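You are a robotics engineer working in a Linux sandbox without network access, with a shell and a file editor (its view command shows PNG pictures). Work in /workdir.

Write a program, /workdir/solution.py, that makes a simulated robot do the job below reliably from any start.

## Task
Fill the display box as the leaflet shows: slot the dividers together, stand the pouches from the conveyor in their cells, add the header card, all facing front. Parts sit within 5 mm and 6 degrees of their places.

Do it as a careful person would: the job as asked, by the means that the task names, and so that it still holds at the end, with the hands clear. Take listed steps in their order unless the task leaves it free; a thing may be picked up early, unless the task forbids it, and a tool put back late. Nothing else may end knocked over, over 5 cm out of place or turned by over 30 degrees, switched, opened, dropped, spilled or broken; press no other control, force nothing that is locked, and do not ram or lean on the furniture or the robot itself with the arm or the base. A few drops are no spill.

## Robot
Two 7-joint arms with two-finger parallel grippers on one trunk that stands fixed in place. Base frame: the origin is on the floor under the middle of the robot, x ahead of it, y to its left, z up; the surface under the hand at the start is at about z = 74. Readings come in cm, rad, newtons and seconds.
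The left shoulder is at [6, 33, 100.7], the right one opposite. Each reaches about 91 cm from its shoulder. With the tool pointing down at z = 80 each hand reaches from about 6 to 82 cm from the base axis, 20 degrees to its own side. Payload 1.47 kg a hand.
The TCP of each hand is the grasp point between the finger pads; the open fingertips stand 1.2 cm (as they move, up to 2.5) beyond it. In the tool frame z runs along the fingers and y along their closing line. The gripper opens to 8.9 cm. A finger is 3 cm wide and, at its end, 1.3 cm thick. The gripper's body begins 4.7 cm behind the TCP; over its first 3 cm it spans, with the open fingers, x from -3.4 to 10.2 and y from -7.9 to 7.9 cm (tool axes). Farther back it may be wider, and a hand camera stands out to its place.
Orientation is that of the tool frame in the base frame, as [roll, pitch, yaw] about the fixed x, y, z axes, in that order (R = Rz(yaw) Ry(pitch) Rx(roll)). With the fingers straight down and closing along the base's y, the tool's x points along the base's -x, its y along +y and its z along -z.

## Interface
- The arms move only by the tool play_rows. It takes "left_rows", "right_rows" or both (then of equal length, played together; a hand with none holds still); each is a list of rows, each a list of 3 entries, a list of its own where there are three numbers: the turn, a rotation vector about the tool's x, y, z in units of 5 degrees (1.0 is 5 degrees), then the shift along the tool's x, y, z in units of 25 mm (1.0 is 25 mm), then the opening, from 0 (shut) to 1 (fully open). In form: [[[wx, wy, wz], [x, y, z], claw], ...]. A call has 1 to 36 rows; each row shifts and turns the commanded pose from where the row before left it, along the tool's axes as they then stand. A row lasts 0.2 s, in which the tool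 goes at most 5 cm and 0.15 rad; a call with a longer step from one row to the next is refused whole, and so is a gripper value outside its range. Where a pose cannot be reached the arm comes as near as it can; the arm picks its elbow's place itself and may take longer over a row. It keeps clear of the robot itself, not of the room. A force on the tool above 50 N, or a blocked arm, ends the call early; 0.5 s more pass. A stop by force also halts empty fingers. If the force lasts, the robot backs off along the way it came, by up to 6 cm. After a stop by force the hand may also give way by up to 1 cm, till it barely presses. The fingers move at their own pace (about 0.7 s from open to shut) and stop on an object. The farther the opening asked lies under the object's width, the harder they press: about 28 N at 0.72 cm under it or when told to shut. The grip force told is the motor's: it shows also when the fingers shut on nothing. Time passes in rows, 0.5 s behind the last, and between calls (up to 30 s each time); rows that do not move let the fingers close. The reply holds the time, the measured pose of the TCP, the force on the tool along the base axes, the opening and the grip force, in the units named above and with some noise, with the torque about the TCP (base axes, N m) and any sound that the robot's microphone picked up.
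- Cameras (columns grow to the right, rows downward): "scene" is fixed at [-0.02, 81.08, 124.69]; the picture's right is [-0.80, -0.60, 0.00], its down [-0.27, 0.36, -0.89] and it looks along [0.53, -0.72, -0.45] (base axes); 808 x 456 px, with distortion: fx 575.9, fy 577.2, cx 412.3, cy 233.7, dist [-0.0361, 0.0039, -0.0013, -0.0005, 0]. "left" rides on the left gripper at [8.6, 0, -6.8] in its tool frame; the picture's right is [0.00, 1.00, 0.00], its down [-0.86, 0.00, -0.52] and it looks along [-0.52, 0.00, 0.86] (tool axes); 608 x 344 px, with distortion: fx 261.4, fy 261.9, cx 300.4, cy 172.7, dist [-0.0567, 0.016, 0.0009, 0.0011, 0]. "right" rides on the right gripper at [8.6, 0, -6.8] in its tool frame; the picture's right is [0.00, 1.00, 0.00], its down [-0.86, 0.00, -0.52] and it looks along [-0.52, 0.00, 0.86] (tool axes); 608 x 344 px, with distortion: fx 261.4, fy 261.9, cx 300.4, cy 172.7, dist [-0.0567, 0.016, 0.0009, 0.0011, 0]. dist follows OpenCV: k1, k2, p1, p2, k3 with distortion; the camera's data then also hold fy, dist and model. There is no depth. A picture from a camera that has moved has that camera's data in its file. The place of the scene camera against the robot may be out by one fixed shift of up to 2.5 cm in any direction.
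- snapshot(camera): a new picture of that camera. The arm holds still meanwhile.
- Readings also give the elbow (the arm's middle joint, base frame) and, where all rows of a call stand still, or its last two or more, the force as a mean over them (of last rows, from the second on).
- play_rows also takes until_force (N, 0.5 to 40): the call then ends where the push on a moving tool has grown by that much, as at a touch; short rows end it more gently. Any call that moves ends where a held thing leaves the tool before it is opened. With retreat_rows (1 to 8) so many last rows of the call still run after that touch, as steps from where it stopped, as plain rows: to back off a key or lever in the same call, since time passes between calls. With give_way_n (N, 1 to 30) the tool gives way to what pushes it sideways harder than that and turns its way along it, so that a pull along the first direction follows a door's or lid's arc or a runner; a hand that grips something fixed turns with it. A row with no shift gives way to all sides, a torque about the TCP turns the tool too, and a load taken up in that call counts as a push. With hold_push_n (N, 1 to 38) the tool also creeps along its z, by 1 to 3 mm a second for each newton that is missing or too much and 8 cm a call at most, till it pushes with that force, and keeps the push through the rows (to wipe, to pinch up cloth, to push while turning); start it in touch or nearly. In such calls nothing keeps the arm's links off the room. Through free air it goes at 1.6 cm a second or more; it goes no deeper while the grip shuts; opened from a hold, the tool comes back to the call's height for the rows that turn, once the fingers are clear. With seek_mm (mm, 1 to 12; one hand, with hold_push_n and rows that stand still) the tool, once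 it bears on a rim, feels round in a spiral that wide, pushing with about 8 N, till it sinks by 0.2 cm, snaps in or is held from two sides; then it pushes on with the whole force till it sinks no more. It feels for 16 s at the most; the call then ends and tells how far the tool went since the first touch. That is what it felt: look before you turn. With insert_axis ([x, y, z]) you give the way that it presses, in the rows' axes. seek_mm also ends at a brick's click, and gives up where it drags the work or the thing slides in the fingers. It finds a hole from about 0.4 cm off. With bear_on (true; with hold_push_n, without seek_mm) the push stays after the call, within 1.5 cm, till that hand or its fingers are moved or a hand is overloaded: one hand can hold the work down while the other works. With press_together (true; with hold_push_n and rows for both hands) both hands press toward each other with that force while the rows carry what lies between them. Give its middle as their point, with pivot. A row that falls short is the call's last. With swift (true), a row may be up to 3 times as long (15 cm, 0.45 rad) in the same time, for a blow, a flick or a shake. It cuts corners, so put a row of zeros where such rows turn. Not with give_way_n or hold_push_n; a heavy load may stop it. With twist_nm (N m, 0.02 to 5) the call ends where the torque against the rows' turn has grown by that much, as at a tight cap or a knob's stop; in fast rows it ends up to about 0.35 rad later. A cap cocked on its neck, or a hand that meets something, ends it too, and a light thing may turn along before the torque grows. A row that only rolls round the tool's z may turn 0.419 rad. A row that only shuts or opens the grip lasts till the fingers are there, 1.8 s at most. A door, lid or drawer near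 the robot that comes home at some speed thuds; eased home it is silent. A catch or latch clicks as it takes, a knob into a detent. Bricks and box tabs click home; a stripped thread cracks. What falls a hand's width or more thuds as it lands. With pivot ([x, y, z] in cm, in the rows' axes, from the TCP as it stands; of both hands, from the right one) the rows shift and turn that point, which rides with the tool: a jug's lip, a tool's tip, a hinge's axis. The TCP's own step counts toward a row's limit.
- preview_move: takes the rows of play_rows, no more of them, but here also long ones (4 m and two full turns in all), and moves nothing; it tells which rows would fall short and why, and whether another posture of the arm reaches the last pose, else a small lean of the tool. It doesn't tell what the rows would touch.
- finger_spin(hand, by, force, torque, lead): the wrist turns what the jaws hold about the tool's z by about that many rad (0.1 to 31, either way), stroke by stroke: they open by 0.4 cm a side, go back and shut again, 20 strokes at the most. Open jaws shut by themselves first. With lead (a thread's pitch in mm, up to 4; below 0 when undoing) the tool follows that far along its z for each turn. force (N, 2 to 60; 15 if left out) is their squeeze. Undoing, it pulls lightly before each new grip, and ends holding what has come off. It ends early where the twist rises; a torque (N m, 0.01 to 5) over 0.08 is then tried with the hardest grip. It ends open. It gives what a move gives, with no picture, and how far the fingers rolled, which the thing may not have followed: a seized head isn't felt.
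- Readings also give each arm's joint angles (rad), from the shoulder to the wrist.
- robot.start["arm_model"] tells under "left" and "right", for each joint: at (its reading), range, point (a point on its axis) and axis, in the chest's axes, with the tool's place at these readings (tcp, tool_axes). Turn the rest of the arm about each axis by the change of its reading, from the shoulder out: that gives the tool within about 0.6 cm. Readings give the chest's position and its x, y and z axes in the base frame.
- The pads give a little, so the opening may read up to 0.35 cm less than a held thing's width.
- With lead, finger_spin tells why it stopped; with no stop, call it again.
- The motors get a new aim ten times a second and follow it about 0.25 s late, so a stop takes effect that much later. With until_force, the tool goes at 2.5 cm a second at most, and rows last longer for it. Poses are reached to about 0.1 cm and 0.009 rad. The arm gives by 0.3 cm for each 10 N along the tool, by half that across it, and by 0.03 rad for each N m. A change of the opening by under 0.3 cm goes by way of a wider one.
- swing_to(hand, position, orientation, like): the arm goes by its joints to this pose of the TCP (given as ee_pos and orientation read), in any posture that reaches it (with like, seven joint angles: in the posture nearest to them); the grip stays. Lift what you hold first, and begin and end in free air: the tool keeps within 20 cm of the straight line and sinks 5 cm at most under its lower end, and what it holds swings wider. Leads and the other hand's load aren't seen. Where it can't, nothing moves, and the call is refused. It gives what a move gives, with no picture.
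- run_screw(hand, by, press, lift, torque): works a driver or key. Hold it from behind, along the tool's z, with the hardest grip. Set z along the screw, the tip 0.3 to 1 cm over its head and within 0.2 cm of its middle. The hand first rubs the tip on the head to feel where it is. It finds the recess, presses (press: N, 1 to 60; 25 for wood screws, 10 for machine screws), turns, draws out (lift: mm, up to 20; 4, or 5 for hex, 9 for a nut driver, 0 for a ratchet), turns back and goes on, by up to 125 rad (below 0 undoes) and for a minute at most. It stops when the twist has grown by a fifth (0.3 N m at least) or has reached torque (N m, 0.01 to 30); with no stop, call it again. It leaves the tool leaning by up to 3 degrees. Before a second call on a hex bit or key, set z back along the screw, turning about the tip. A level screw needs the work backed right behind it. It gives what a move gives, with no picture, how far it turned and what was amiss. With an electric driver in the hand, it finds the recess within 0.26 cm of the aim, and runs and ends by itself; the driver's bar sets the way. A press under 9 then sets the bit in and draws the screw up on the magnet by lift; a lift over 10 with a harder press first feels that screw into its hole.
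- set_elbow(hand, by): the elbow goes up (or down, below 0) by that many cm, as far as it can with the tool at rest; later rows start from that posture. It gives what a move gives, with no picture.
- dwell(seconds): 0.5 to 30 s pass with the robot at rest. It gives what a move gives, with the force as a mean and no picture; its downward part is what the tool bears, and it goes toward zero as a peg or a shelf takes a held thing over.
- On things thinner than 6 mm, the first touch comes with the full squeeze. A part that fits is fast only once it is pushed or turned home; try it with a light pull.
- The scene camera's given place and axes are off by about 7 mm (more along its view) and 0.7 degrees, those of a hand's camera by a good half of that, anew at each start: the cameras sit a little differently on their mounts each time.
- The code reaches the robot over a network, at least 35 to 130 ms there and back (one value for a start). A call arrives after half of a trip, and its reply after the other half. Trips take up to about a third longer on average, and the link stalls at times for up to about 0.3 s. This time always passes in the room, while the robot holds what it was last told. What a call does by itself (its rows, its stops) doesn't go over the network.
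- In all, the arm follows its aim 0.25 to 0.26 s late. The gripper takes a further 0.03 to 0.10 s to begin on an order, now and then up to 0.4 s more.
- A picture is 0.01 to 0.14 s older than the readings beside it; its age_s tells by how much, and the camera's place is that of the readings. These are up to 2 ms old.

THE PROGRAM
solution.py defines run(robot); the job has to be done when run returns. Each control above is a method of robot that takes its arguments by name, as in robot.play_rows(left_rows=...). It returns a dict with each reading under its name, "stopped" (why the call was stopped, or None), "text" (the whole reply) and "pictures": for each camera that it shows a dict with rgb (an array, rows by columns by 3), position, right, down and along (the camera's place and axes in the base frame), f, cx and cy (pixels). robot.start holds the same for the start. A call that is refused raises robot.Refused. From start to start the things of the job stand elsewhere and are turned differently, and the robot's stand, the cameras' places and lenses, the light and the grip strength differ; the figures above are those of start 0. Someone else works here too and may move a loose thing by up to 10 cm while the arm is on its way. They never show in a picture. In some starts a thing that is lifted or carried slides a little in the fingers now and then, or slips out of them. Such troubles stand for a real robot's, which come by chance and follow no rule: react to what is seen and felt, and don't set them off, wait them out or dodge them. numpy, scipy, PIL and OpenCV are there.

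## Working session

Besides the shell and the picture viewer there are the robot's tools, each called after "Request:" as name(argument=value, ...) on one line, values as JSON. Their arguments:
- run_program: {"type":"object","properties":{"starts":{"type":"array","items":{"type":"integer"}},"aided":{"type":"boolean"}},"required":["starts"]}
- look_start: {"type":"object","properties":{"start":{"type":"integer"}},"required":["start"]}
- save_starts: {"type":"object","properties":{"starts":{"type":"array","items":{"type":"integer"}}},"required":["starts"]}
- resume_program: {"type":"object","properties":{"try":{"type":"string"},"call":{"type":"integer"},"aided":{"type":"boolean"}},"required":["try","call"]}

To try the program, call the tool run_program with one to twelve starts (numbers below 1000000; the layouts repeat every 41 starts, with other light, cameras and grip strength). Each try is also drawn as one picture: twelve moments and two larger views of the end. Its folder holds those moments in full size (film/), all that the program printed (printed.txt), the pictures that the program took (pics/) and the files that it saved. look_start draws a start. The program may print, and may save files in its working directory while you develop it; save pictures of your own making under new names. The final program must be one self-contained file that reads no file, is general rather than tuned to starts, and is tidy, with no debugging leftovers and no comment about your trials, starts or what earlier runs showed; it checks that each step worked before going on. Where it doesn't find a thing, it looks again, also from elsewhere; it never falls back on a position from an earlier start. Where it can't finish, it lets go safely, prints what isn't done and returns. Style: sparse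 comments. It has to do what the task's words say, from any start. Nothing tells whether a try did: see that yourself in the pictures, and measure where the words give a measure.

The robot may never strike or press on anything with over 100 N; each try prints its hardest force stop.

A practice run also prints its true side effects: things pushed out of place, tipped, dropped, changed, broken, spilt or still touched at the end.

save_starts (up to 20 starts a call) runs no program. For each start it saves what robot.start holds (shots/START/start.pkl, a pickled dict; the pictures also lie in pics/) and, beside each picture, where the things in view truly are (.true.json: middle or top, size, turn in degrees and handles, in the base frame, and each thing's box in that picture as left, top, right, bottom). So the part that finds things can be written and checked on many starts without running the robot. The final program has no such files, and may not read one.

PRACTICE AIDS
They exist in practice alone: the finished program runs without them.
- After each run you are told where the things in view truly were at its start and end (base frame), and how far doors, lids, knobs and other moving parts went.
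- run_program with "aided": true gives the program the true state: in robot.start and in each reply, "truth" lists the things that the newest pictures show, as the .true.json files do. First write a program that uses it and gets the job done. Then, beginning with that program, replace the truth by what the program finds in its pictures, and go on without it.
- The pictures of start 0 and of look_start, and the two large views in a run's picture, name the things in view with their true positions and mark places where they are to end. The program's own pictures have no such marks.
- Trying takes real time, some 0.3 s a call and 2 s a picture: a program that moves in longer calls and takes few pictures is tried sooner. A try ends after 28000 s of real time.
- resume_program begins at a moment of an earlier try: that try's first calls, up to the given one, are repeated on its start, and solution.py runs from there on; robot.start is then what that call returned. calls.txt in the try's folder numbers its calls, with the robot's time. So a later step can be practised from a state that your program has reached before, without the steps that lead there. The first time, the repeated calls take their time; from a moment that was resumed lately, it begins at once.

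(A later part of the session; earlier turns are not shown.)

```bash
cd /workdir; cat src/f_job.py src/d_arm.py
```

```text
class Stuck(Exception):
    """The job can't go on."""


CALIBRATION_POSES = [(0, -3, 18, 90, 0), (0, 8, 21, 90, 5), (-2, 0, 23, 180, 22), (0, -8, 21, 270, 5), (0, 3, 18, 270, 0)]


class Workplace:
    """What stands where, and the arms that go and look."""

    def __init__(self, robot):
        self.robot, self.rng = robot, np.random.default_rng(0)
        self.arms = [Arm(robot, "left"), Arm(robot, "right")]
        self.arm = None
        self.box, self.fixtures = make_box(), make_fixtures()
        self.cards = [make_divider(kind) for kind in ("long divider", "short divider") for _ in range(2)] + [make_header()]
        self.pouches = [make_pouch(flavour) for flavour in FLAVOURS for _ in range(3)]
        self.unsurveyed = Blocks.spanning((10.5, 25.5, -62, 52, 0, 17), (4, 8, 17, 44, 0, 19), (-7, 7, 17, 44, 0, 6.5),
                                          (-5, 5, -35, -19, 0, 6.5))
        self.strayed, self.grips = [], 0

    def others(self, thing=None):
        return [t for t in (self.box, *self.fixtures, *self.cards, *self.pouches) if t is not thing and t.p is not None]

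    def partner(self, arm):
        return self.arms[arm is self.arms[0]]

    def holder(self):
        return next((arm for arm in self.arms if arm.load), None)

    def surroundings(self, thing, hands=()):
        """All but the thing, with those of these hands that hold something."""
        return Blocks.joined([t.solid() for t in self.others(thing)] + [arm.solid() for arm in hands if arm.load])

    def obstacles(self, arm, but=None):
        sets = [self.surroundings(but), self.partner(arm).solid()]
        if self.box.p is not None:
            sets.append(self.unsurveyed.placed(self.box.p, self.box.R))
        return Blocks.joined(sets)

    def picture_of(self, arm, shot):
        fingers = finger_blocks(float(arm.read("width"))).placed(*arm.frame())
        return Picture(shot, arm.mount, Blocks.joined([fingers, self.partner(arm).solid()]))

    def snap(self, arm, subject=None):
        """A new picture; other pouches that it doesn't show where they should be are noted."""
        picture = self.picture_of(arm, self.robot.snapshot(camera=arm.name)["pictures"][arm.name])
        for pouch in self.pouches:
            if pouch.p is not None and pouch not in (subject, *(a.load for a in self.arms)) and pouch not in self.strayed:
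                due, share = agreement(pouch, [picture], self.others(pouch))
                if due > 500 and share < 0.3:
                    self.strayed.append(pouch)
        return picture

    def travel(self, arm, goal):
        """Takes the empty hand to the goal."""
        for _ in range(3):
            if abs(arm.roll() - arm.posture(arm.aim)[1]) > 14 and clearance(hand_blocks(arm.opening), arm.aim, self.obstacles(arm)) > 1:
                arm.last = self.robot.set_elbow(hand=arm.name, by=30 if arm.read("elbow")[2] > arm.shoulder[2] - 10 else 50)
            blocks = Blocks.joined([hand_blocks(arm.opening), finger_blocks(float(arm.read("width")))])
            corners = Router(arm, arm.aim, goal, blocks, self.obstacles(arm)).corners()
            if corners is None:
                return False
            if arm.move(*corners):
                return True
        return False

    def park(self, arm):
        rest = np.array([36, arm.side * 56, 110, 180 + arm.side * 30, 0, 0], float)
        if np.linalg.norm(arm.aim[:3] - rest[:3]) > 3 and not self.travel(arm, rest):
            raise Stuck(f"the {arm.name} arm can't get out of the way")

    def use(self, arm):
        self.arm = arm
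        if self.partner(arm).load is None:
            self.park(self.partner(arm))

    def let_go(self, arm):
        arm.load = None
        arm.grip(arm.release)
        arm.move(backed(arm.aim, 4.5), step=1.5)

    def look(self, thing, unlike=(), distances=None, arms=None):
        """Goes where the thing shows well and takes a picture. Gives a list with that picture, if any."""
        distances = distances or (19, 17 + 1.5 * thing.radius)
        screens = self.surroundings(thing, self.arms)
        options = []
        for arm in arms or [arm for arm in self.arms if not arm.load]:
            obstacles = Blocks.joined([screens, thing.solid(), self.unsurveyed.placed(self.box.p, self.box.R)])
            options += [(merit - 0.5 * (arm is not self.arm), pose, arm)
                        for merit, pose in viewpoints(arm, thing, distances, obstacles, screens, unlike, self.rng)]
        for _, pose, arm in sorted(options, key=lambda option: -option[0]):
            self.use(arm)
            arm.opening = FULL_OPEN
            if self.travel(arm, pose):
                return [self.snap(arm, thing)]
        return []

    def find_box(self):
        pictures = [self.picture_of(arm, self.robot.start["pictures"][arm.name]) for arm in self.arms]
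        lookouts = [(arm, [x, arm.side * y, 114, 180, 30, 0]) for x, y in ((38, 22), (50, 35)) for arm in self.arms]
        while True:
            R = turn("z", self.rng.uniform(-40, 40, 3000))
            found = Evidence(self.box, pictures, []).search(
                R, np.full(len(R), TABLE), lambda p: np.hypot(p[:, 0] - 45, p[:, 1]) < 45, [1.5, 1.5, 0, 0, 0, 8], self.rng)
            if found:
                _, self.box.p, self.box.R = found[0]
                due, share = agreement(self.box, pictures, [])
                if due > 6000 and share > 0.9:
                    return self.fit_box(pictures, [2, 2, 0.003, 0.003, 0.003, 5])
            self.box.p = None
            if not lookouts:
                raise Stuck("the box is not in sight")
            arm, pose = lookouts.pop(0)
            self.travel(arm, np.array(pose, float))
            pictures.append(self.snap(arm))

    def fit_box(self, pictures, slack, **options):
        share = refine(self.box, pictures, [t for t in self.others(self.box) if t not in self.fixtures], slack, **options)
        for fixture in self.fixtures:
            fixture.p, fixture.R = self.box.p, self.box.R
        return share

    def calibrate(self, arm):
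        """Pictures of the box from all round, which tell how this camera sits on its mount."""
        self.use(arm)
        arm.opening, pictures = FULL_OPEN, []
        for x, y, z, yaw, tilt in CALIBRATION_POSES[::arm.side]:
            pose = arm.poses(self.box.world(np.array([x, y, z])), self.box.R @ attitude([yaw, tilt, 0]))
            while arm.strain(pose) > -1.5 and pose[0] > 25:
                pose[:2] += unit(arm.shoulder[:2] - pose[:2])
            if self.travel(arm, pose):
                pictures.append(self.snap(arm))
        return pictures

    def survey(self):
        """Finds the box, the cameras' corrections and every part."""
        self.find_box()
        stations = {self.arms[1]: [(18, -12), (18, -40), (0, -27)], self.arms[0]: [(18, 13), (18, 38), (-1, 30)]}
        boxed, pictures = [], []
        for arm in stations:
            boxed += self.calibrate(arm)
            share = self.fit_box(boxed, [1, 1, 0.003, 0.003, 0.003, 2], mounts=[a.mount for a in self.arms], reaches=(14, 8, 4, 2.5, 2.5))
            if share < 0.6:
                raise Stuck("the box can't be measured")
            pictures += self.scan(stations[arm], [], [arm])
        pictures += [boxed[k] for k in (1, 3, -4, -2)]
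        for _ in range(3):
            for thing in self.cards[::-1][:1] + self.cards[:4] + self.pouches:
                if thing.p is None:
                    self.find_delivered(thing, pictures)
            missing = [t for t in self.cards + self.pouches if t.p is None]
            if not missing:
                self.unsurveyed = Blocks.spanning()
                return
            for arm in stations:
                pictures += self.scan(stations[arm], pictures, [arm])
        raise Stuck(f"a {missing[0].name} is not in sight")

    def scan(self, spots, unlike, arms=None):
        """A wide picture of each spot (x, y in the box's frame)."""
        probe, pictures = make_pouch("red"), []
        for x, y in spots:
            probe.p = self.box.world(np.array([x, y, 5.5 + BELT_TOP * (x > 12)]))
            probe.R = turn("y", 60)
            pictures += self.look(probe, unlike, (30, 36), arms)
        return pictures

    def find_delivered(self, thing, pictures):
        """Finds a pouch that stands on the belt, or a card that stands in a rack."""
        def within(p):
            x, y = self.box.local(p)[:, :2].T
            return (np.abs(x - BELT_MIDDLE) < 7) & (np.abs(y) < 70) if pouch else (np.abs(x) < 11) & (np.abs(np.abs(y) - 35) < 17)

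        pouch, n = thing.kind == "pouch", 2500
        R = self.box.R @ turn("z", self.rng.uniform(-180, 180, n) if pouch else self.rng.normal(0, 2, n))
        level = self.box.p[2] + (BELT_TOP if pouch else RACK_FLOOR)
        freedom = [1, 1, 0, 0, 0, 30] if pouch else [0.8, 1.5, 0, 0, 0, 2]
        evidence = Evidence(thing, pictures, self.others(thing))
        for _, thing.p, thing.R in evidence.search(R, np.full(n, level), within, freedom, self.rng, keep=5)[:2]:
            if self.confirm(thing, pictures, thing.play):
                return
        thing.p = None

    def confirm(self, thing, pictures, slack):
        """Fits a pose that is about right, turns the part round if its print or slots say so, and tells whether all agrees."""
        others = self.others(thing)
        edges = refine(thing, pictures, others, slack)
        if thing.kind == "pouch":
            R, match = thing.R, likelihood(thing, pictures, others)
            thing.R = R @ turn("z", 180)
            if likelihood(thing, pictures, others) < match + 50:
                thing.R = R
        elif "divider" in thing.kind and slots_shown(thing, pictures) < -0.8:
            thing.R = thing.R @ turn("y", 180)
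        due, share = agreement(thing, pictures, others)
        return due > 150 and share > 0.62 and edges > 0.4

    def has_stayed(self, thing, picture):
        """Whether a picture from straight above the part still shows it where it was."""
        others = self.others(thing)
        due, share = agreement(thing, [picture], others)
        if self.holder() or (np.abs(self.box.local(thing.p)[:2]) < [8, 13]).all():
            return due < 300 or share > 0.3
        shifts = lattice([np.linspace(-3, 3, 9)] * 2 + [[0]]).reshape(-1, 3)
        scores = Evidence(thing, [picture], others).score(thing.p + shifts, np.tile(thing.R, (len(shifts), 1, 1)))
        return due < 300 or share > 0.55 and scores[np.linalg.norm(shifts, axis=1) < 1.2].max() > scores.max() - 1

    def locate(self, thing):
        """Looks closely at where the part should be, and searches if it isn't there. Gives the pictures."""
        before, pictures = (thing.p, thing.R), []
        if thing in self.strayed:
            self.strayed.remove(thing)
        if thing.fallen:
            return self.hunt(thing, pictures)
        for _ in range(2):
            pictures += self.look(thing, pictures)
        if self.is_upright(thing) and self.confirm(thing, pictures, thing.play):
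            return pictures
        thing.p, thing.R = before
        if self.pin_down(thing, pictures, before[1]):
            return pictures
        thing.p, thing.R = before
        return self.hunt(thing, pictures)

    def is_upright(self, thing):
        return not self.holder() and thing.R[2, 2] > (0.9999 if thing.kind == "pouch" else 0.99)

    def hunt(self, thing, pictures):
        """Searches for a part, lying or standing, in widening circles round its last known place."""
        last, thing.fallen = (thing.p, thing.R), False
        x, y, z = self.box.local(thing.p)
        rounds = [[(x, y)] * 2, [(x, y - 14), (x, y + 14), (x - 12, y), (x + 10, y)],
                  [(u, v) for u in (20, -2) for v in (-45, -15, 15, 45)]]
        for spots in rounds:
            thing.p = None
            self.unsurveyed = Blocks.spanning((x - 12, x + 12, y - 12, y + 12, 0, min(z + thing.half[2], 18)))
            for spot in spots:
                pictures = pictures + self.scan([spot], pictures[-2:])
            self.unsurveyed = Blocks.spanning()
            for score, thing.p, thing.R in self.search(thing, pictures, last)[:2]:
                if score < 12:
                    break
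                close = self.look(thing)
                close += self.look(thing, close)
                if self.pin_down(thing, close + pictures[-3:], last[1]):
                    self.strayed = [t for t in self.strayed if t is not thing]
                    return close
                pictures = pictures + close
        thing.p, thing.R = last
        raise Stuck(f"a {thing.name} is not in sight")

    def search(self, thing, pictures, last):
        def within(p):
            return ((self.box.local(p) > [-15, -66, -1]) & (self.box.local(p) < [45, 66, 7.5 + thing.half[2]])).all(1)

        n, rng = 3000, self.rng
        lying = turn("y", rng.choice([-1, 1], n) * (99 if thing.kind == "pouch" else 90))
        R = np.concatenate([turn("z", rng.uniform(0, 360, n)), turn("z", rng.uniform(0, 360, n)) @ lying,
                            Rot.random(n, rng).as_matrix(), last[1] @ spun(rng.normal(0, 4, (n // 3, 3)))])
        levels = TABLE + rng.choice([0, 0, FLOOR, BELT_TOP, BELT_TOP, RACK_TOP], len(R))
        return Evidence(thing, pictures, self.others(thing)).search(rng.permutation(R), levels, within, [1, 1, 1, 14, 14, 14], rng)

    def pin_down(self, thing, pictures, likely):
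        """Settles which way round a roughly found part is and fits it; tells whether all agrees."""
        evidence = Evidence(thing, pictures, self.others(thing))
        R = np.array([thing.R @ spun(180 * axis) for axis in (np.zeros(3), *EYE3)] * 2)
        p, R, scores = evidence.climb(np.tile(thing.p, (8, 1)), R, [0.9, 0.9, 0.9, 12, 12, 12], self.rng, rounds=20)
        thing.p, thing.R = p[scores.argmax()], R[scores.argmax()]
        if "divider" in thing.kind and thing.R[:, 2] @ likely[:, 2] < 0:
            thing.R = thing.R @ turn("y", 180)
        if not self.confirm(thing, pictures, ANYHOW):
            return False
        foot = thing.p[2] - thing.half[2] - TABLE
        level = min((0, FLOOR, BELT_TOP if thing.kind == "pouch" else RACK_FLOOR), key=lambda z: abs(z - foot))
        if thing.R[2, 2] > 0.996 and abs(foot - level) < 0.5 and not self.holder():
            thing.p[2], thing.R = TABLE + level + thing.half[2], turn("z", np.degrees(np.arctan2(thing.R[1, 0], thing.R[0, 0])))
            return self.confirm(thing, pictures, thing.play)
        return True
# A pose is [x, y, z, yaw, tilt, lean]: fingers down, turned by yaw, tilted about the closing line, leant across it.
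def attitude(poses):
    poses = np.asarray(poses, float)
    angles = np.stack([poses[..., -3], -poses[..., -1], 180 + poses[..., -2]], -1)
    return Rot.from_euler("ZXY", angles.reshape(-1, 3), degrees=True).as_matrix().reshape(angles.shape + (3,))


def raised(pose, height):
    return pose + [0, 0, height, 0, 0, 0]


def backed(pose, distance):
    return np.concatenate([pose[..., :3] - attitude(pose)[..., 2] * distance, pose[..., 3:]], -1)


def between(a, b, step, spin):
    """Poses from a, not included, to b."""
    n = int(max(1, np.ceil(np.linalg.norm(b[:3] - a[:3]) / step), np.ceil(np.abs(b[3:] - a[3:]).sum() / spin)))
    return a + (b - a) * np.arange(1, n + 1)[:, None] / n


class Arm:
    def __init__(self, robot, name):
        self.robot, self.name, self.last = robot, name, robot.start
        self.side = 1 if name == "left" else -1
        self.opening, self.mount = FULL_OPEN, np.zeros(6)
        self.load, self.hold, self.held_width, self.release = None, None, 0, FULL_OPEN
        model = robot.start["arm_model"][name]
        shoulder, elbow, wrist = (np.array(model["point"][k]) for k in (0, 3, 5))
        hand, along = model["tcp"] - wrist, unit(np.array(model["tool_axes"][2]))
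        self.shoulder = shoulder + robot.start["chest position"]
        self.upper, self.fore = np.linalg.norm(elbow - shoulder), np.linalg.norm(wrist - elbow)
        self.crank = np.arccos(abs(unit(wrist - elbow) @ model["axis"][4]))
        self.hand_length, self.hand_offset = hand @ along, np.linalg.norm(np.cross(hand, along))
        p, R = self.frame()
        self.camera = (robot.start["pictures"][name]["position"] - p) @ R
        self.aim = self.poses(p, R)
        self.aim[3] += 360 * np.round((self.roll() - self.posture(self.aim)[1]) / 360)

    def read(self, key):
        return np.array(self.last[f"{self.name}_{key}"], float)

    def roll(self):
        return self.side * np.degrees(self.read("joint angles")[6])

    def frame(self):
        return self.read("ee_pos"), Rot.from_euler("xyz", self.read("orientation")).as_matrix()

    def bearing(self, p):
        return np.degrees(np.arctan2(p[..., 1] - self.shoulder[1], p[..., 0] - self.shoulder[0]))

    def poses(self, p, R, near=None):
        """As poses, with the yaw that the wrist's range allows, or the one nearest to near."""
        yaw, tilt, lean = np.degrees([np.arctan2(-R[..., 0, 1], R[..., 1, 1]), np.arctan2(R[..., 2, 0], -R[..., 2, 2]),
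                                      -np.arcsin(np.clip(R[..., 2, 1], -1, 1))])
        near = self.bearing(p) + 180 if near is None else near
        return np.concatenate([p, np.stack([near + wrap(yaw - near), tilt, lean], -1)], -1)

    def measured(self):
        return self.poses(*self.frame(), self.aim[3])

    def posture(self, poses):
        """With the elbow up: the reach left over, the wrist's roll and its bend."""
        def dot(a, b):
            return (a * b).sum(-1, keepdims=True)

        R = attitude(poses)
        x, z = R[..., 0], R[..., 2]
        forearm = base = poses[..., :3] - self.hand_length * z - self.shoulder
        for _ in range(3):
            out = unit(forearm - z * dot(forearm, z))
            line = base - self.hand_offset * out
            span, line = np.sqrt(dot(line, line)), unit(line)
            cosine = (span ** 2 + self.fore ** 2 - self.upper ** 2) / (2 * span * self.fore)
            dip = np.arccos(np.clip(cosine, -1, 1)) + self.crank
            forearm = np.cos(dip) * line - np.sin(dip) * unit(UP - line * line[..., 2:])
        roll = np.degrees(np.arctan2(dot(np.cross(x, out), z), dot(x, out)))[..., 0]
        level = poses[..., 3] - 180 - self.bearing(poses)
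        bend = np.degrees(np.arccos(np.clip(dot(forearm, z), -1, 1)))[..., 0]
        return self.upper + self.fore - span[..., 0], level + wrap(roll - level), bend

    def strain(self, poses):
        """Below 0 where the arm can take the pose; below -3 where it does so with ease."""
        spare, roll, bend = self.posture(poses)
        ahead = np.minimum(poses[..., 0], backed(poses, self.hand_length)[..., 0] + 6)
        return np.max([1.5 - spare, spare - 47.5, 22.5 - ahead, (np.abs(roll) - 160) / 6, (15 - bend) / 4, (bend - 150) / 6], axis=0)

    def effort(self, poses, rise=3):
        """How hard the arm finds it to work at these poses and to draw back or up from them; inf where it can't."""
        strain = self.strain(np.array([poses, backed(poses, 4), raised(poses, rise)]))
        down = -attitude(poses)[..., 2, 2]
        return np.where((strain.max(0) < 0) & (down > 0.25), 0.5 * np.maximum(strain + 3, 0).sum(0) + 2 * (1 - down), np.inf)

    def play(self, poses, **options):
        """One call. Steers by what was measured; false if it was stopped or fell short."""
        rows = []
        for a, b in zip([self.aim, *poses], poses):
            R = attitude(a)
            rows.append([(Rot.from_matrix(R.T @ attitude(b)).as_rotvec(degrees=True) / 5).tolist(),
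                         ((b - a)[:3] @ R / 2.5).tolist(), self.opening / FULL_OPEN])
        self.last = self.robot.play_rows(**{f"{self.name}_rows": rows}, **options)
        off = self.measured() - poses[-1]
        off[3] = wrap(off[3])
        arrived = not self.last["stopped"] and np.abs(off[:3]).max() < 0.9 and np.abs(off[3:]).max() < 2.5
        if arrived:
            self.aim = poses[-1] + 0.6 * off
        else:
            self.aim = self.poses(*self.frame())
            self.aim[3] += 360 * np.round((self.roll() - self.posture(self.aim)[1]) / 360)
        return arrived

    def move(self, *goals, step=4.0, spin=8.0, **options):
        """Along straight legs, with a still row at each corner."""
        poses = [pose for a, b in zip([self.aim, *goals], goals) for pose in (*between(a, b, step, spin), b)][:-1]
        return all(self.play(poses[i:i + 36], **options) and not self.has_lost() for i in range(0, len(poses), 36))

    def settle(self, goal, within=0.08):
        for _ in range(3):
            off = np.abs(self.measured() - goal)
            if off[:3].max() < within and off[3:].max() < within * 4:
                break
            self.move(goal)

    def grip(self, opening):
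        self.opening = opening
        self.play([self.aim])
        return float(self.read("width"))

    def has_lost(self):
        return self.load is not None and (self.read("width") < max(0.1, self.held_width - 1.5)
                                          or "left the tool" in str(self.last["stopped"]))

    def solid(self):
        p, R = self.frame()
        wrist, elbow = p - self.hand_length * R[:, 2], self.read("elbow")
        axes = np.linalg.svd([elbow - wrist])[2].T
        forearm = Blocks.spanning((-self.fore / 2 - 6, self.fore / 2 + 6, -7, 7, -7, 7)).placed((wrist + elbow) / 2, axes)
        return Blocks.joined([hand_blocks(float(self.read("width"))).placed(p, R), forearm])
```

```bash
cd /workdir; cat src/c_see.py
```

```text
HUES = {"card": (18, 31.5, 0.2, 0.7), "yellow": (31.5, 62, 0.36, 1.0),
        "red": (-16, 11, 0.3, 1.0), "teal": (165, 203, 0.25, 1.0)}
OPPONENT = {"card": (1, 0, -1), "yellow": (0.5, 0.5, -1), "red": (1, -1, 0), "teal": (-1, 0.5, 0.5)}


def mask_index(colour, cosine):
    return colour + len(COLOURS) * ((cosine < 0.42) & (colour > 0))


def white_balanced(rgb):
    image = rgb.astype(np.float32)
    pixels = image[::3, ::3].reshape(-1, 3)
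    pixels = pixels[(pixels.min(1) > 40) & (pixels.max(1) < 245)]
    tints, cast = np.log(pixels[:, [0, 2]] / pixels[:, 1:2]), np.zeros(2)
    for radius in (0.3, 0.15, 0.08):
        grey = tints[np.linalg.norm(tints - cast, axis=1) < radius]
        if len(grey) > 200:
            cast = np.median(grey, axis=0)
    return image / np.exp([cast[0], 0, cast[1]]).astype(np.float32)


def sample(image, uv):
    flat = np.reshape(uv, (-1, 2)).astype(np.float32)
    grid = np.resize(flat, (len(flat) // 1000 + 1, 1000, 2))
    values = cv2.remap(image, grid, None, cv2.INTER_LINEAR, borderMode=cv2.BORDER_REPLICATE)
    return values.ravel()[:len(flat)].reshape(np.shape(uv)[:-1])


class Picture:
    """A hand camera's picture. mount is that camera's shared correction (shift, turn); hands are blocks in view."""

    def __init__(self, shot, mount, hands):
        u, _, vt = np.linalg.svd(np.array([shot["right"], shot["down"], shot["along"]]).T)
        self.given = np.array(shot["position"], float), u @ vt
        self.mount, self.hands = mount, hands
        self.focal = np.array([shot["f"], shot.get("fy", shot["f"])])
        self.centre = np.array([shot["cx"], shot["cy"]])
        self.dist = np.array(shot.get("dist", np.zeros(5)), float)
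        image = white_balanced(shot["rgb"])
        self.size = np.array(image.shape[1::-1])
        hue, saturation, value = cv2.split(cv2.cvtColor(cv2.GaussianBlur(image, (0, 0), 0.7) / 255, cv2.COLOR_RGB2HSV))
        hue = (hue + 60) % 360 - 60
        hue[(np.abs(hue - 34) < 4) & (saturation < 0.5) & (value < 0.55)] = 30  # card in the shade
        masks = [(hue > h0 - wider) & (hue <= h1 + wider) & (saturation > s0 * paler) & (saturation <= s1) & (value > 0.13)
                 for wider, paler in ((0, 1), (3, 0.45)) for h0, h1, s0, s1 in map(HUES.get, COLOURS)]
        # The second half of the masks is for faces seen so obliquely that their sheen pales them.
        self.mask = np.array([cv2.GaussianBlur(m.astype(np.float32), (0, 0), 0.8) for m in masks])
        self.image = image

    def frame(self):
        p, R = self.given
        return p + R @ self.mount[:3], R @ spun(self.mount[3:])

    def project(self, points):
        p, R = self.frame()
        q = (points - p) @ R
        z = np.maximum(q[..., 2], 0.5)
        x, y = q[..., 0] / z, q[..., 1] / z
        k1, k2, p1, p2, k3 = self.dist
        r = np.minimum(x * x + y * y, 2.5)
        g = 1 + r * (k1 + r * (k2 + r * k3))
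        uv = np.stack([x * g + 2 * p1 * x * y + p2 * (r + 2 * x * x), y * g + p1 * (r + 2 * y * y) + 2 * p2 * x * y], -1)
        return uv * self.focal + self.centre

    def rays(self, uv):
        K = np.array([[self.focal[0], 0, self.centre[0]], [0, self.focal[1], self.centre[1]], [0, 0, 1]])
        flat = cv2.undistortPoints(np.reshape(uv, (-1, 1, 2)).astype(float), K, self.dist).reshape(-1, 2)
        return unit(np.c_[flat, np.ones(len(flat))] @ self.frame()[1].T).reshape(np.shape(uv)[:-1] + (3,))

    def holds(self, uv, margin):
        u, v = uv[..., 0], uv[..., 1]
        return (u > margin) & (v > margin) & (u < self.size[0] - 1 - margin) & (v < self.size[1] - 1 - margin)

    def edge_offsets(self, colour, uv, normal, reach):
        """Along each outward normal, where the colour ends (px), and whether it clearly does."""
        s = np.arange(-reach - 3, reach + 3.01, 0.5)
        lines = uv[:, None] + s[:, None] * normal[:, None]
        side = normal[:, None, ::-1] * [1, -1]
        tint = self.image @ np.array(OPPONENT[colour], np.float32)
        tint = sum(sample(tint, lines + k * side) for k in (-1, 0, 1)) / 3
        mask = sample(self.mask[COLOURS.index(colour)], lines)
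        fall = tint[:, 4:-8] - tint[:, 8:-4]
        bounded = (np.maximum(mask[:, 3:-9], mask[:, 1:-11]) > 0.5) & (mask[:, 12:] < 0.35)
        s = s[6:-6]
        k = np.argmax(fall * bounded * np.exp(-(s / reach) ** 2), 1)
        rows = np.arange(len(uv))
        found = bounded[rows, k] & (fall[rows, k] > 6)
        weight = np.maximum(fall - 0.6 * fall[rows, k][:, None], 0) * (np.abs(s - s[k][:, None]) <= 2) + 1e-9
        return (weight * s).sum(1) / weight.sum(1), found


def outline(picture, points, spacing=4.0):
    """Points along the silhouette of a convex body, with their outward normals in the picture."""
    p, R = picture.frame()
    q = (points - p) @ R
    flat = q[:, :2] / np.maximum(q[:, 2:], 0.5) * picture.focal
    ring = cv2.convexHull(flat.astype(np.float32), returnPoints=False)[:, 0]
    a, b = ring, np.roll(ring, -1)
    ends = np.cumsum(np.linalg.norm(flat[b] - flat[a], axis=1))
    at = np.arange(spacing / 2, ends[-1], max(spacing, ends[-1] / 400))
    k = np.searchsorted(ends, at)
    share = 1 - (ends[k] - at) / np.diff(ends, prepend=0)[k]
    za, zb = np.maximum(q[a[k], 2], 0.5), np.maximum(q[b[k], 2], 0.5)
    share = share * za / (share * za + (1 - share) * zb)
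    edge = points[b[k]] - points[a[k]]
    on = points[a[k]] + share[:, None] * edge
    along = unit(picture.project(on + 0.01 * edge) - picture.project(on) + 1e-12)
    return on, along[:, ::-1] * [1, -1]


def edge_matches(thing, picture, others, reach):
    """The thing's outline points that should show, each with the edge found near it: points, normals, pixels, found."""
    eye = picture.frame()[0]
    screens = Blocks.joined([picture.hands] + [t.solid() for t in others])
    parts = [(np.zeros((0, 3)), np.zeros((0, 2)), np.zeros((0, 2)), np.zeros(0, bool))]
    for colour, points, facing in thing.patches:
        if facing is not None and unit(thing.local(eye)) @ facing < 0.08:
            continue
        on, normal = outline(picture, thing.world(points))
        uv = picture.project(on)
        keep = picture.holds(uv, 5)
        if not keep.any():
            continue
        on, normal, uv = on[keep], normal[keep], uv[keep]
        distance = np.linalg.norm(on - eye, axis=1)
        keep = (screens.hit(eye, picture.rays(np.array([uv - 2 * normal, uv + 2 * normal]))) > distance - 0.9).all(0)
        if thing.kind == "box":
            local = thing.local(on)
            keep &= ~((local[:, 0] < -7) & (local[:, 2] < RIM - 0.3))
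            keep &= np.isinf(thing.solid().hit(eye, picture.rays(uv + 3 * normal), 0))
        offset, found = picture.edge_offsets(colour, uv, normal, reach)
        alike = Blocks.joined(t.solid() for t in others if any(patch[0] == colour for patch in t.patches))
        keep &= found | np.isinf(alike.hit(eye, picture.rays(uv + 3 * normal)))
        parts.append((thing.local(on)[keep], normal[keep], (uv + offset[:, None] * normal)[keep], found[keep]))
    return [np.concatenate(column) for column in zip(*parts)]


def refine(thing, pictures, others, slack, mounts=(), reaches=(9, 5, 3, 2.5), pivot=None):
    """Fits the pose, and these camera mounts, to the edges in the pictures.

    slack: how far the pose may be off along and about the thing's own axes. Gives the share of edges that agree.
    """
    p0, R0 = thing.p.copy(), thing.R.copy()
    pivot = np.zeros(3) if pivot is None else pivot
    blur = 6 + 6 * len(mounts)
    sigma = np.concatenate([slack, *[[0.4, 0.4, 0.6, 0.5, 0.5, 0.5]] * len(mounts), [0.3] * len(pictures)])
    x = np.concatenate([np.zeros(6), *mounts, np.zeros(len(pictures))])
    for reach in reaches:
        matches = [edge_matches(thing, picture, others, reach) for picture in pictures]
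        for _ in range(3):
            H, g, agree = np.diag(sigma ** -2.0), x / sigma ** 2, []
            for n, (picture, (local, normal, target, found)) in enumerate(zip(pictures, matches)):
                points = thing.world(local)
                uv = picture.project(points)
                slope = ((picture.project(points[:, None] + 0.01 * EYE3) - uv[:, None]) * normal[:, None]).sum(2) / 0.01
                J = np.zeros((len(uv), len(x)))
                J[:, :3], J[:, blur + n] = slope @ R0, 1
                J[:, 3:6] = np.radians(np.cross(points - thing.world(pivot), slope) @ R0)
                eye, axes = picture.frame()
                for k, mount in enumerate(mounts):
                    if mount is picture.mount:
                        J[:, 6 + 6 * k:12 + 6 * k] = -np.c_[slope @ axes, np.radians(np.cross(points - eye, slope) @ axes)]
                miss = ((uv - target) * normal).sum(1) + x[blur + n]
                weight = found / (1 + (miss / (reach / 3.5)) ** 2) / (1 + found.sum() / 60)
                H, g = H + J.T @ (weight[:, None] * J), g + J.T @ (weight * miss)
                agree += list(found & (np.abs(miss) < 1.5))
            x = x - np.linalg.solve(H, g)
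            thing.R = R0 @ spun(x[3:6])
            thing.p = p0 + R0 @ (x[:3] + pivot) - thing.R @ pivot
            for k, mount in enumerate(mounts):
                mount[:] = x[6 + 6 * k:12 + 6 * k]
    thing.doubt = np.sqrt(np.diag(np.linalg.inv(H))[:6])
    return np.sum(agree) / max(len(agree), 30)


def sightings(thing, pictures, others):
    """For each of the thing's marks, on how many pixels it should show and on how many its colour does."""
    points, normals = thing.world(thing.point), thing.normal @ thing.R.T
    screens = Blocks.joined(t.solid() for t in others)
    due, coloured = np.zeros((2, len(points)))
    for picture in pictures:
        eye, uv = picture.frame()[0], picture.project(points)
        distance, rays = np.linalg.norm(points - eye, axis=1), unit(points - eye)
        shown = picture.holds(uv, 2) & (np.minimum(screens.hit(eye, rays), picture.hands.hit(eye, rays)) > distance - 0.6)
        cosine = -(rays * normals).sum(1)
        pixels = shown * (cosine > 0.12) * cosine * thing.area * picture.focal.prod() / distance ** 2
        u, v = np.clip(uv + 0.5, 0, picture.size - 1).astype(int).T
        due, coloured = due + pixels, coloured + pixels * picture.mask[mask_index(thing.colour, cosine), v, u]
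    return due, coloured


def agreement(thing, pictures, others):
    """How many coloured pixels the thing should show at its pose, and the share of them that is there."""
    due, coloured = (pixels[thing.chance > 0.8].sum() for pixels in sightings(thing, pictures, others))
    return due, coloured / (due + 1e-9)


def likelihood(thing, pictures, others):
    """How well the thing's print matches the pictures."""
    due, coloured = sightings(thing, pictures, others)
    return coloured @ np.log(thing.chance) + (due - coloured) @ np.log(1 - thing.chance)


def slots_shown(divider, pictures):
    """Above 0 as far as the slots show at the edge that should have them, below 0 as far as they show at the other."""
    pitch, side = (COLUMN_PITCH, 1) if divider.kind == "long divider" else (ROW_PITCH, -1)
    heights = side * np.array([-2.2, -1.6, -1.0, 1.0, 1.6, 2.2])
    spots = lattice([[0], [-pitch / 2, pitch / 2], heights])[0, :, :, None] + np.linspace(-0.9, 0.9, 13)[:, None] * EYE3[1]
    total = 0.0
    for picture in pictures:
        uv = picture.project(divider.world(spots))
        colours = np.log(10 + np.stack([sample(np.ascontiguousarray(plane), uv) for plane in cv2.split(picture.image)], -1))
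        contrast = np.linalg.norm(colours[:, :, 3:-3, None] - colours[:, :, None, ::12], axis=-1).min(3).max(2)
        flanked = (sample(picture.mask[0], uv)[..., ::12].min(2) > 0.7) & picture.holds(uv, 2).all(2)
        total += (flanked * np.clip(contrast - 0.1, 0, 0.4)).sum(0) @ np.sign(side * heights)
    return total


class Evidence:
    """Pictures with what is already accounted for in them, to weigh guesses at one thing's pose."""

    STEP, STRAY = 4, 0.06

    def __init__(self, thing, pictures, others):
        self.thing, self.views = thing, []
        for picture in pictures:
            eye = picture.frame()[0]
            grid = np.mgrid[:picture.size[0]:self.STEP, :picture.size[1]:self.STEP].T + (self.STEP - 1) / 2
            rays = picture.rays(grid)
            depth = picture.hands.hit(eye, rays)
            covered = np.zeros((len(COLOURS),) + depth.shape, np.float32)
            for other in others:
                near = rays @ unit(other.p - eye) > 1 - other.radius ** 2 / np.sum((other.p - eye) ** 2)
                near |= np.linalg.norm(other.p - eye) < other.radius
                begins = np.full(depth.shape, np.inf)
                begins[near] = other.solid().hit(eye, rays[near], 0.25)
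                depth = np.minimum(depth, begins)
                covered[[COLOURS.index(c) for c in other.colours]] += np.isfinite(begins)
            covered = covered.repeat(self.STEP, 1).repeat(self.STEP, 2)[:, :picture.size[1], :picture.size[0]]
            self.views.append((picture, depth, picture.mask * np.tile(covered == 0, (2, 1, 1))))

    def score(self, p, R):
        """How much better each guess explains the pictures than the thing's not being there."""
        t, total = self.thing, np.zeros(len(p))
        gain, loss = np.log(t.chance / self.STRAY), np.log((1 - t.chance) / (1 - self.STRAY))
        for k in np.array_split(np.arange(len(p)), len(p) // 200 + 1):
            points, normals = p[k, None] + t.point @ R[k].transpose(0, 2, 1), t.normal @ R[k].transpose(0, 2, 1)
            for picture, depth, fresh in self.views:
                away = picture.frame()[0] - points
                distance = np.sqrt(np.einsum("ijk,ijk->ij", away, away))
                cosine = np.einsum("ijk,ijk->ij", away, normals) / distance
                uv = picture.project(points)
                u, v = np.clip(uv + 0.5, 0, picture.size - 1).astype(int).transpose(2, 0, 1)
                shown = picture.holds(uv, 1) & (cosine > 0) & (distance < depth[v // self.STEP, u // self.STEP] + 0.9)
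                at = mask_index(t.colour, cosine), v, u
                total[k] += (shown * t.area * cosine * (fresh[at] * gain + (1 - picture.mask[at]) * loss)).sum(1)
        return total

    def guesses(self, R, levels, rng):
        """For each attitude, a position that rests on its level and puts a mark on an unexplained pixel."""
        t, out = self.thing, []
        spots = [(view[0], c, np.argwhere(view[2][c] > 0.9)[:, ::-1]) for view in self.views for c in np.unique(t.colour)]
        spots = [s for s in spots if len(s[2]) > 20]
        for i, (picture, c, pixels) in enumerate(spots):
            k = np.arange(i, len(R), len(spots))
            mark = t.point[rng.choice(np.flatnonzero((t.colour == c) & (t.chance > 0.3)), len(k))]
            arm = (R[k] @ mark[..., None])[..., 0]
            height = levels[k] - (R[k, 2] @ t.hull.T).min(1) + arm[:, 2]
            eye, rays = picture.frame()[0], picture.rays(pixels[rng.integers(len(pixels), size=len(k))])
            out.append((eye + rays * ((height - eye[2]) / np.minimum(rays[:, 2], -0.01))[:, None] - arm, R[k]))
        return [np.concatenate(column) for column in zip((np.zeros((0, 3)), R[:0]), *out)]

    def climb(self, p, R, freedom, rng, rounds=14, tries=30):
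        """Improves each guess by random steps that shrink. freedom scales the steps along and about the base axes."""
        rows = np.arange(len(p))
        for size in np.geomspace(1, 0.1, rounds):
            steps = rng.normal(size=(len(p), tries, 6)) * freedom * size * rng.uniform(0.2, 1, (len(p), tries, 1))
            steps[:, 0] = 0
            ps, Rs = p[:, None] + steps[..., :3], spun(steps[..., 3:].reshape(-1, 3)).reshape(-1, tries, 3, 3) @ R[:, None]
            scores = self.score(ps.reshape(-1, 3), Rs.reshape(-1, 3, 3)).reshape(-1, tries)
            best = scores.argmax(1)
            p, R = ps[rows, best], Rs[rows, best]
        return p, R, scores[rows, best]

    def search(self, R, levels, within, freedom, rng, keep=8):
        """The best few poses as (score, p, R), best first."""
        p, R = self.guesses(R, levels, rng)
        inside = within(p)
        p, R = p[inside], R[inside]
        scores, picks = self.score(p, R), []
        while len(picks) < keep and scores.max(initial=-np.inf) > -np.inf:
            k = scores.argmax()
            picks.append(k)
            scores[(np.linalg.norm(p - p[k], axis=1) < 2.5) & ((R * R[k]).sum((1, 2)) > 2.5)] = -np.inf
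        if not picks:
            return []
        p, R, scores = self.climb(p[picks], R[picks], freedom, rng)
        return [(scores[k], p[k], R[k]) for k in np.argsort(-scores) if within(p[k:k + 1])[0]]
```

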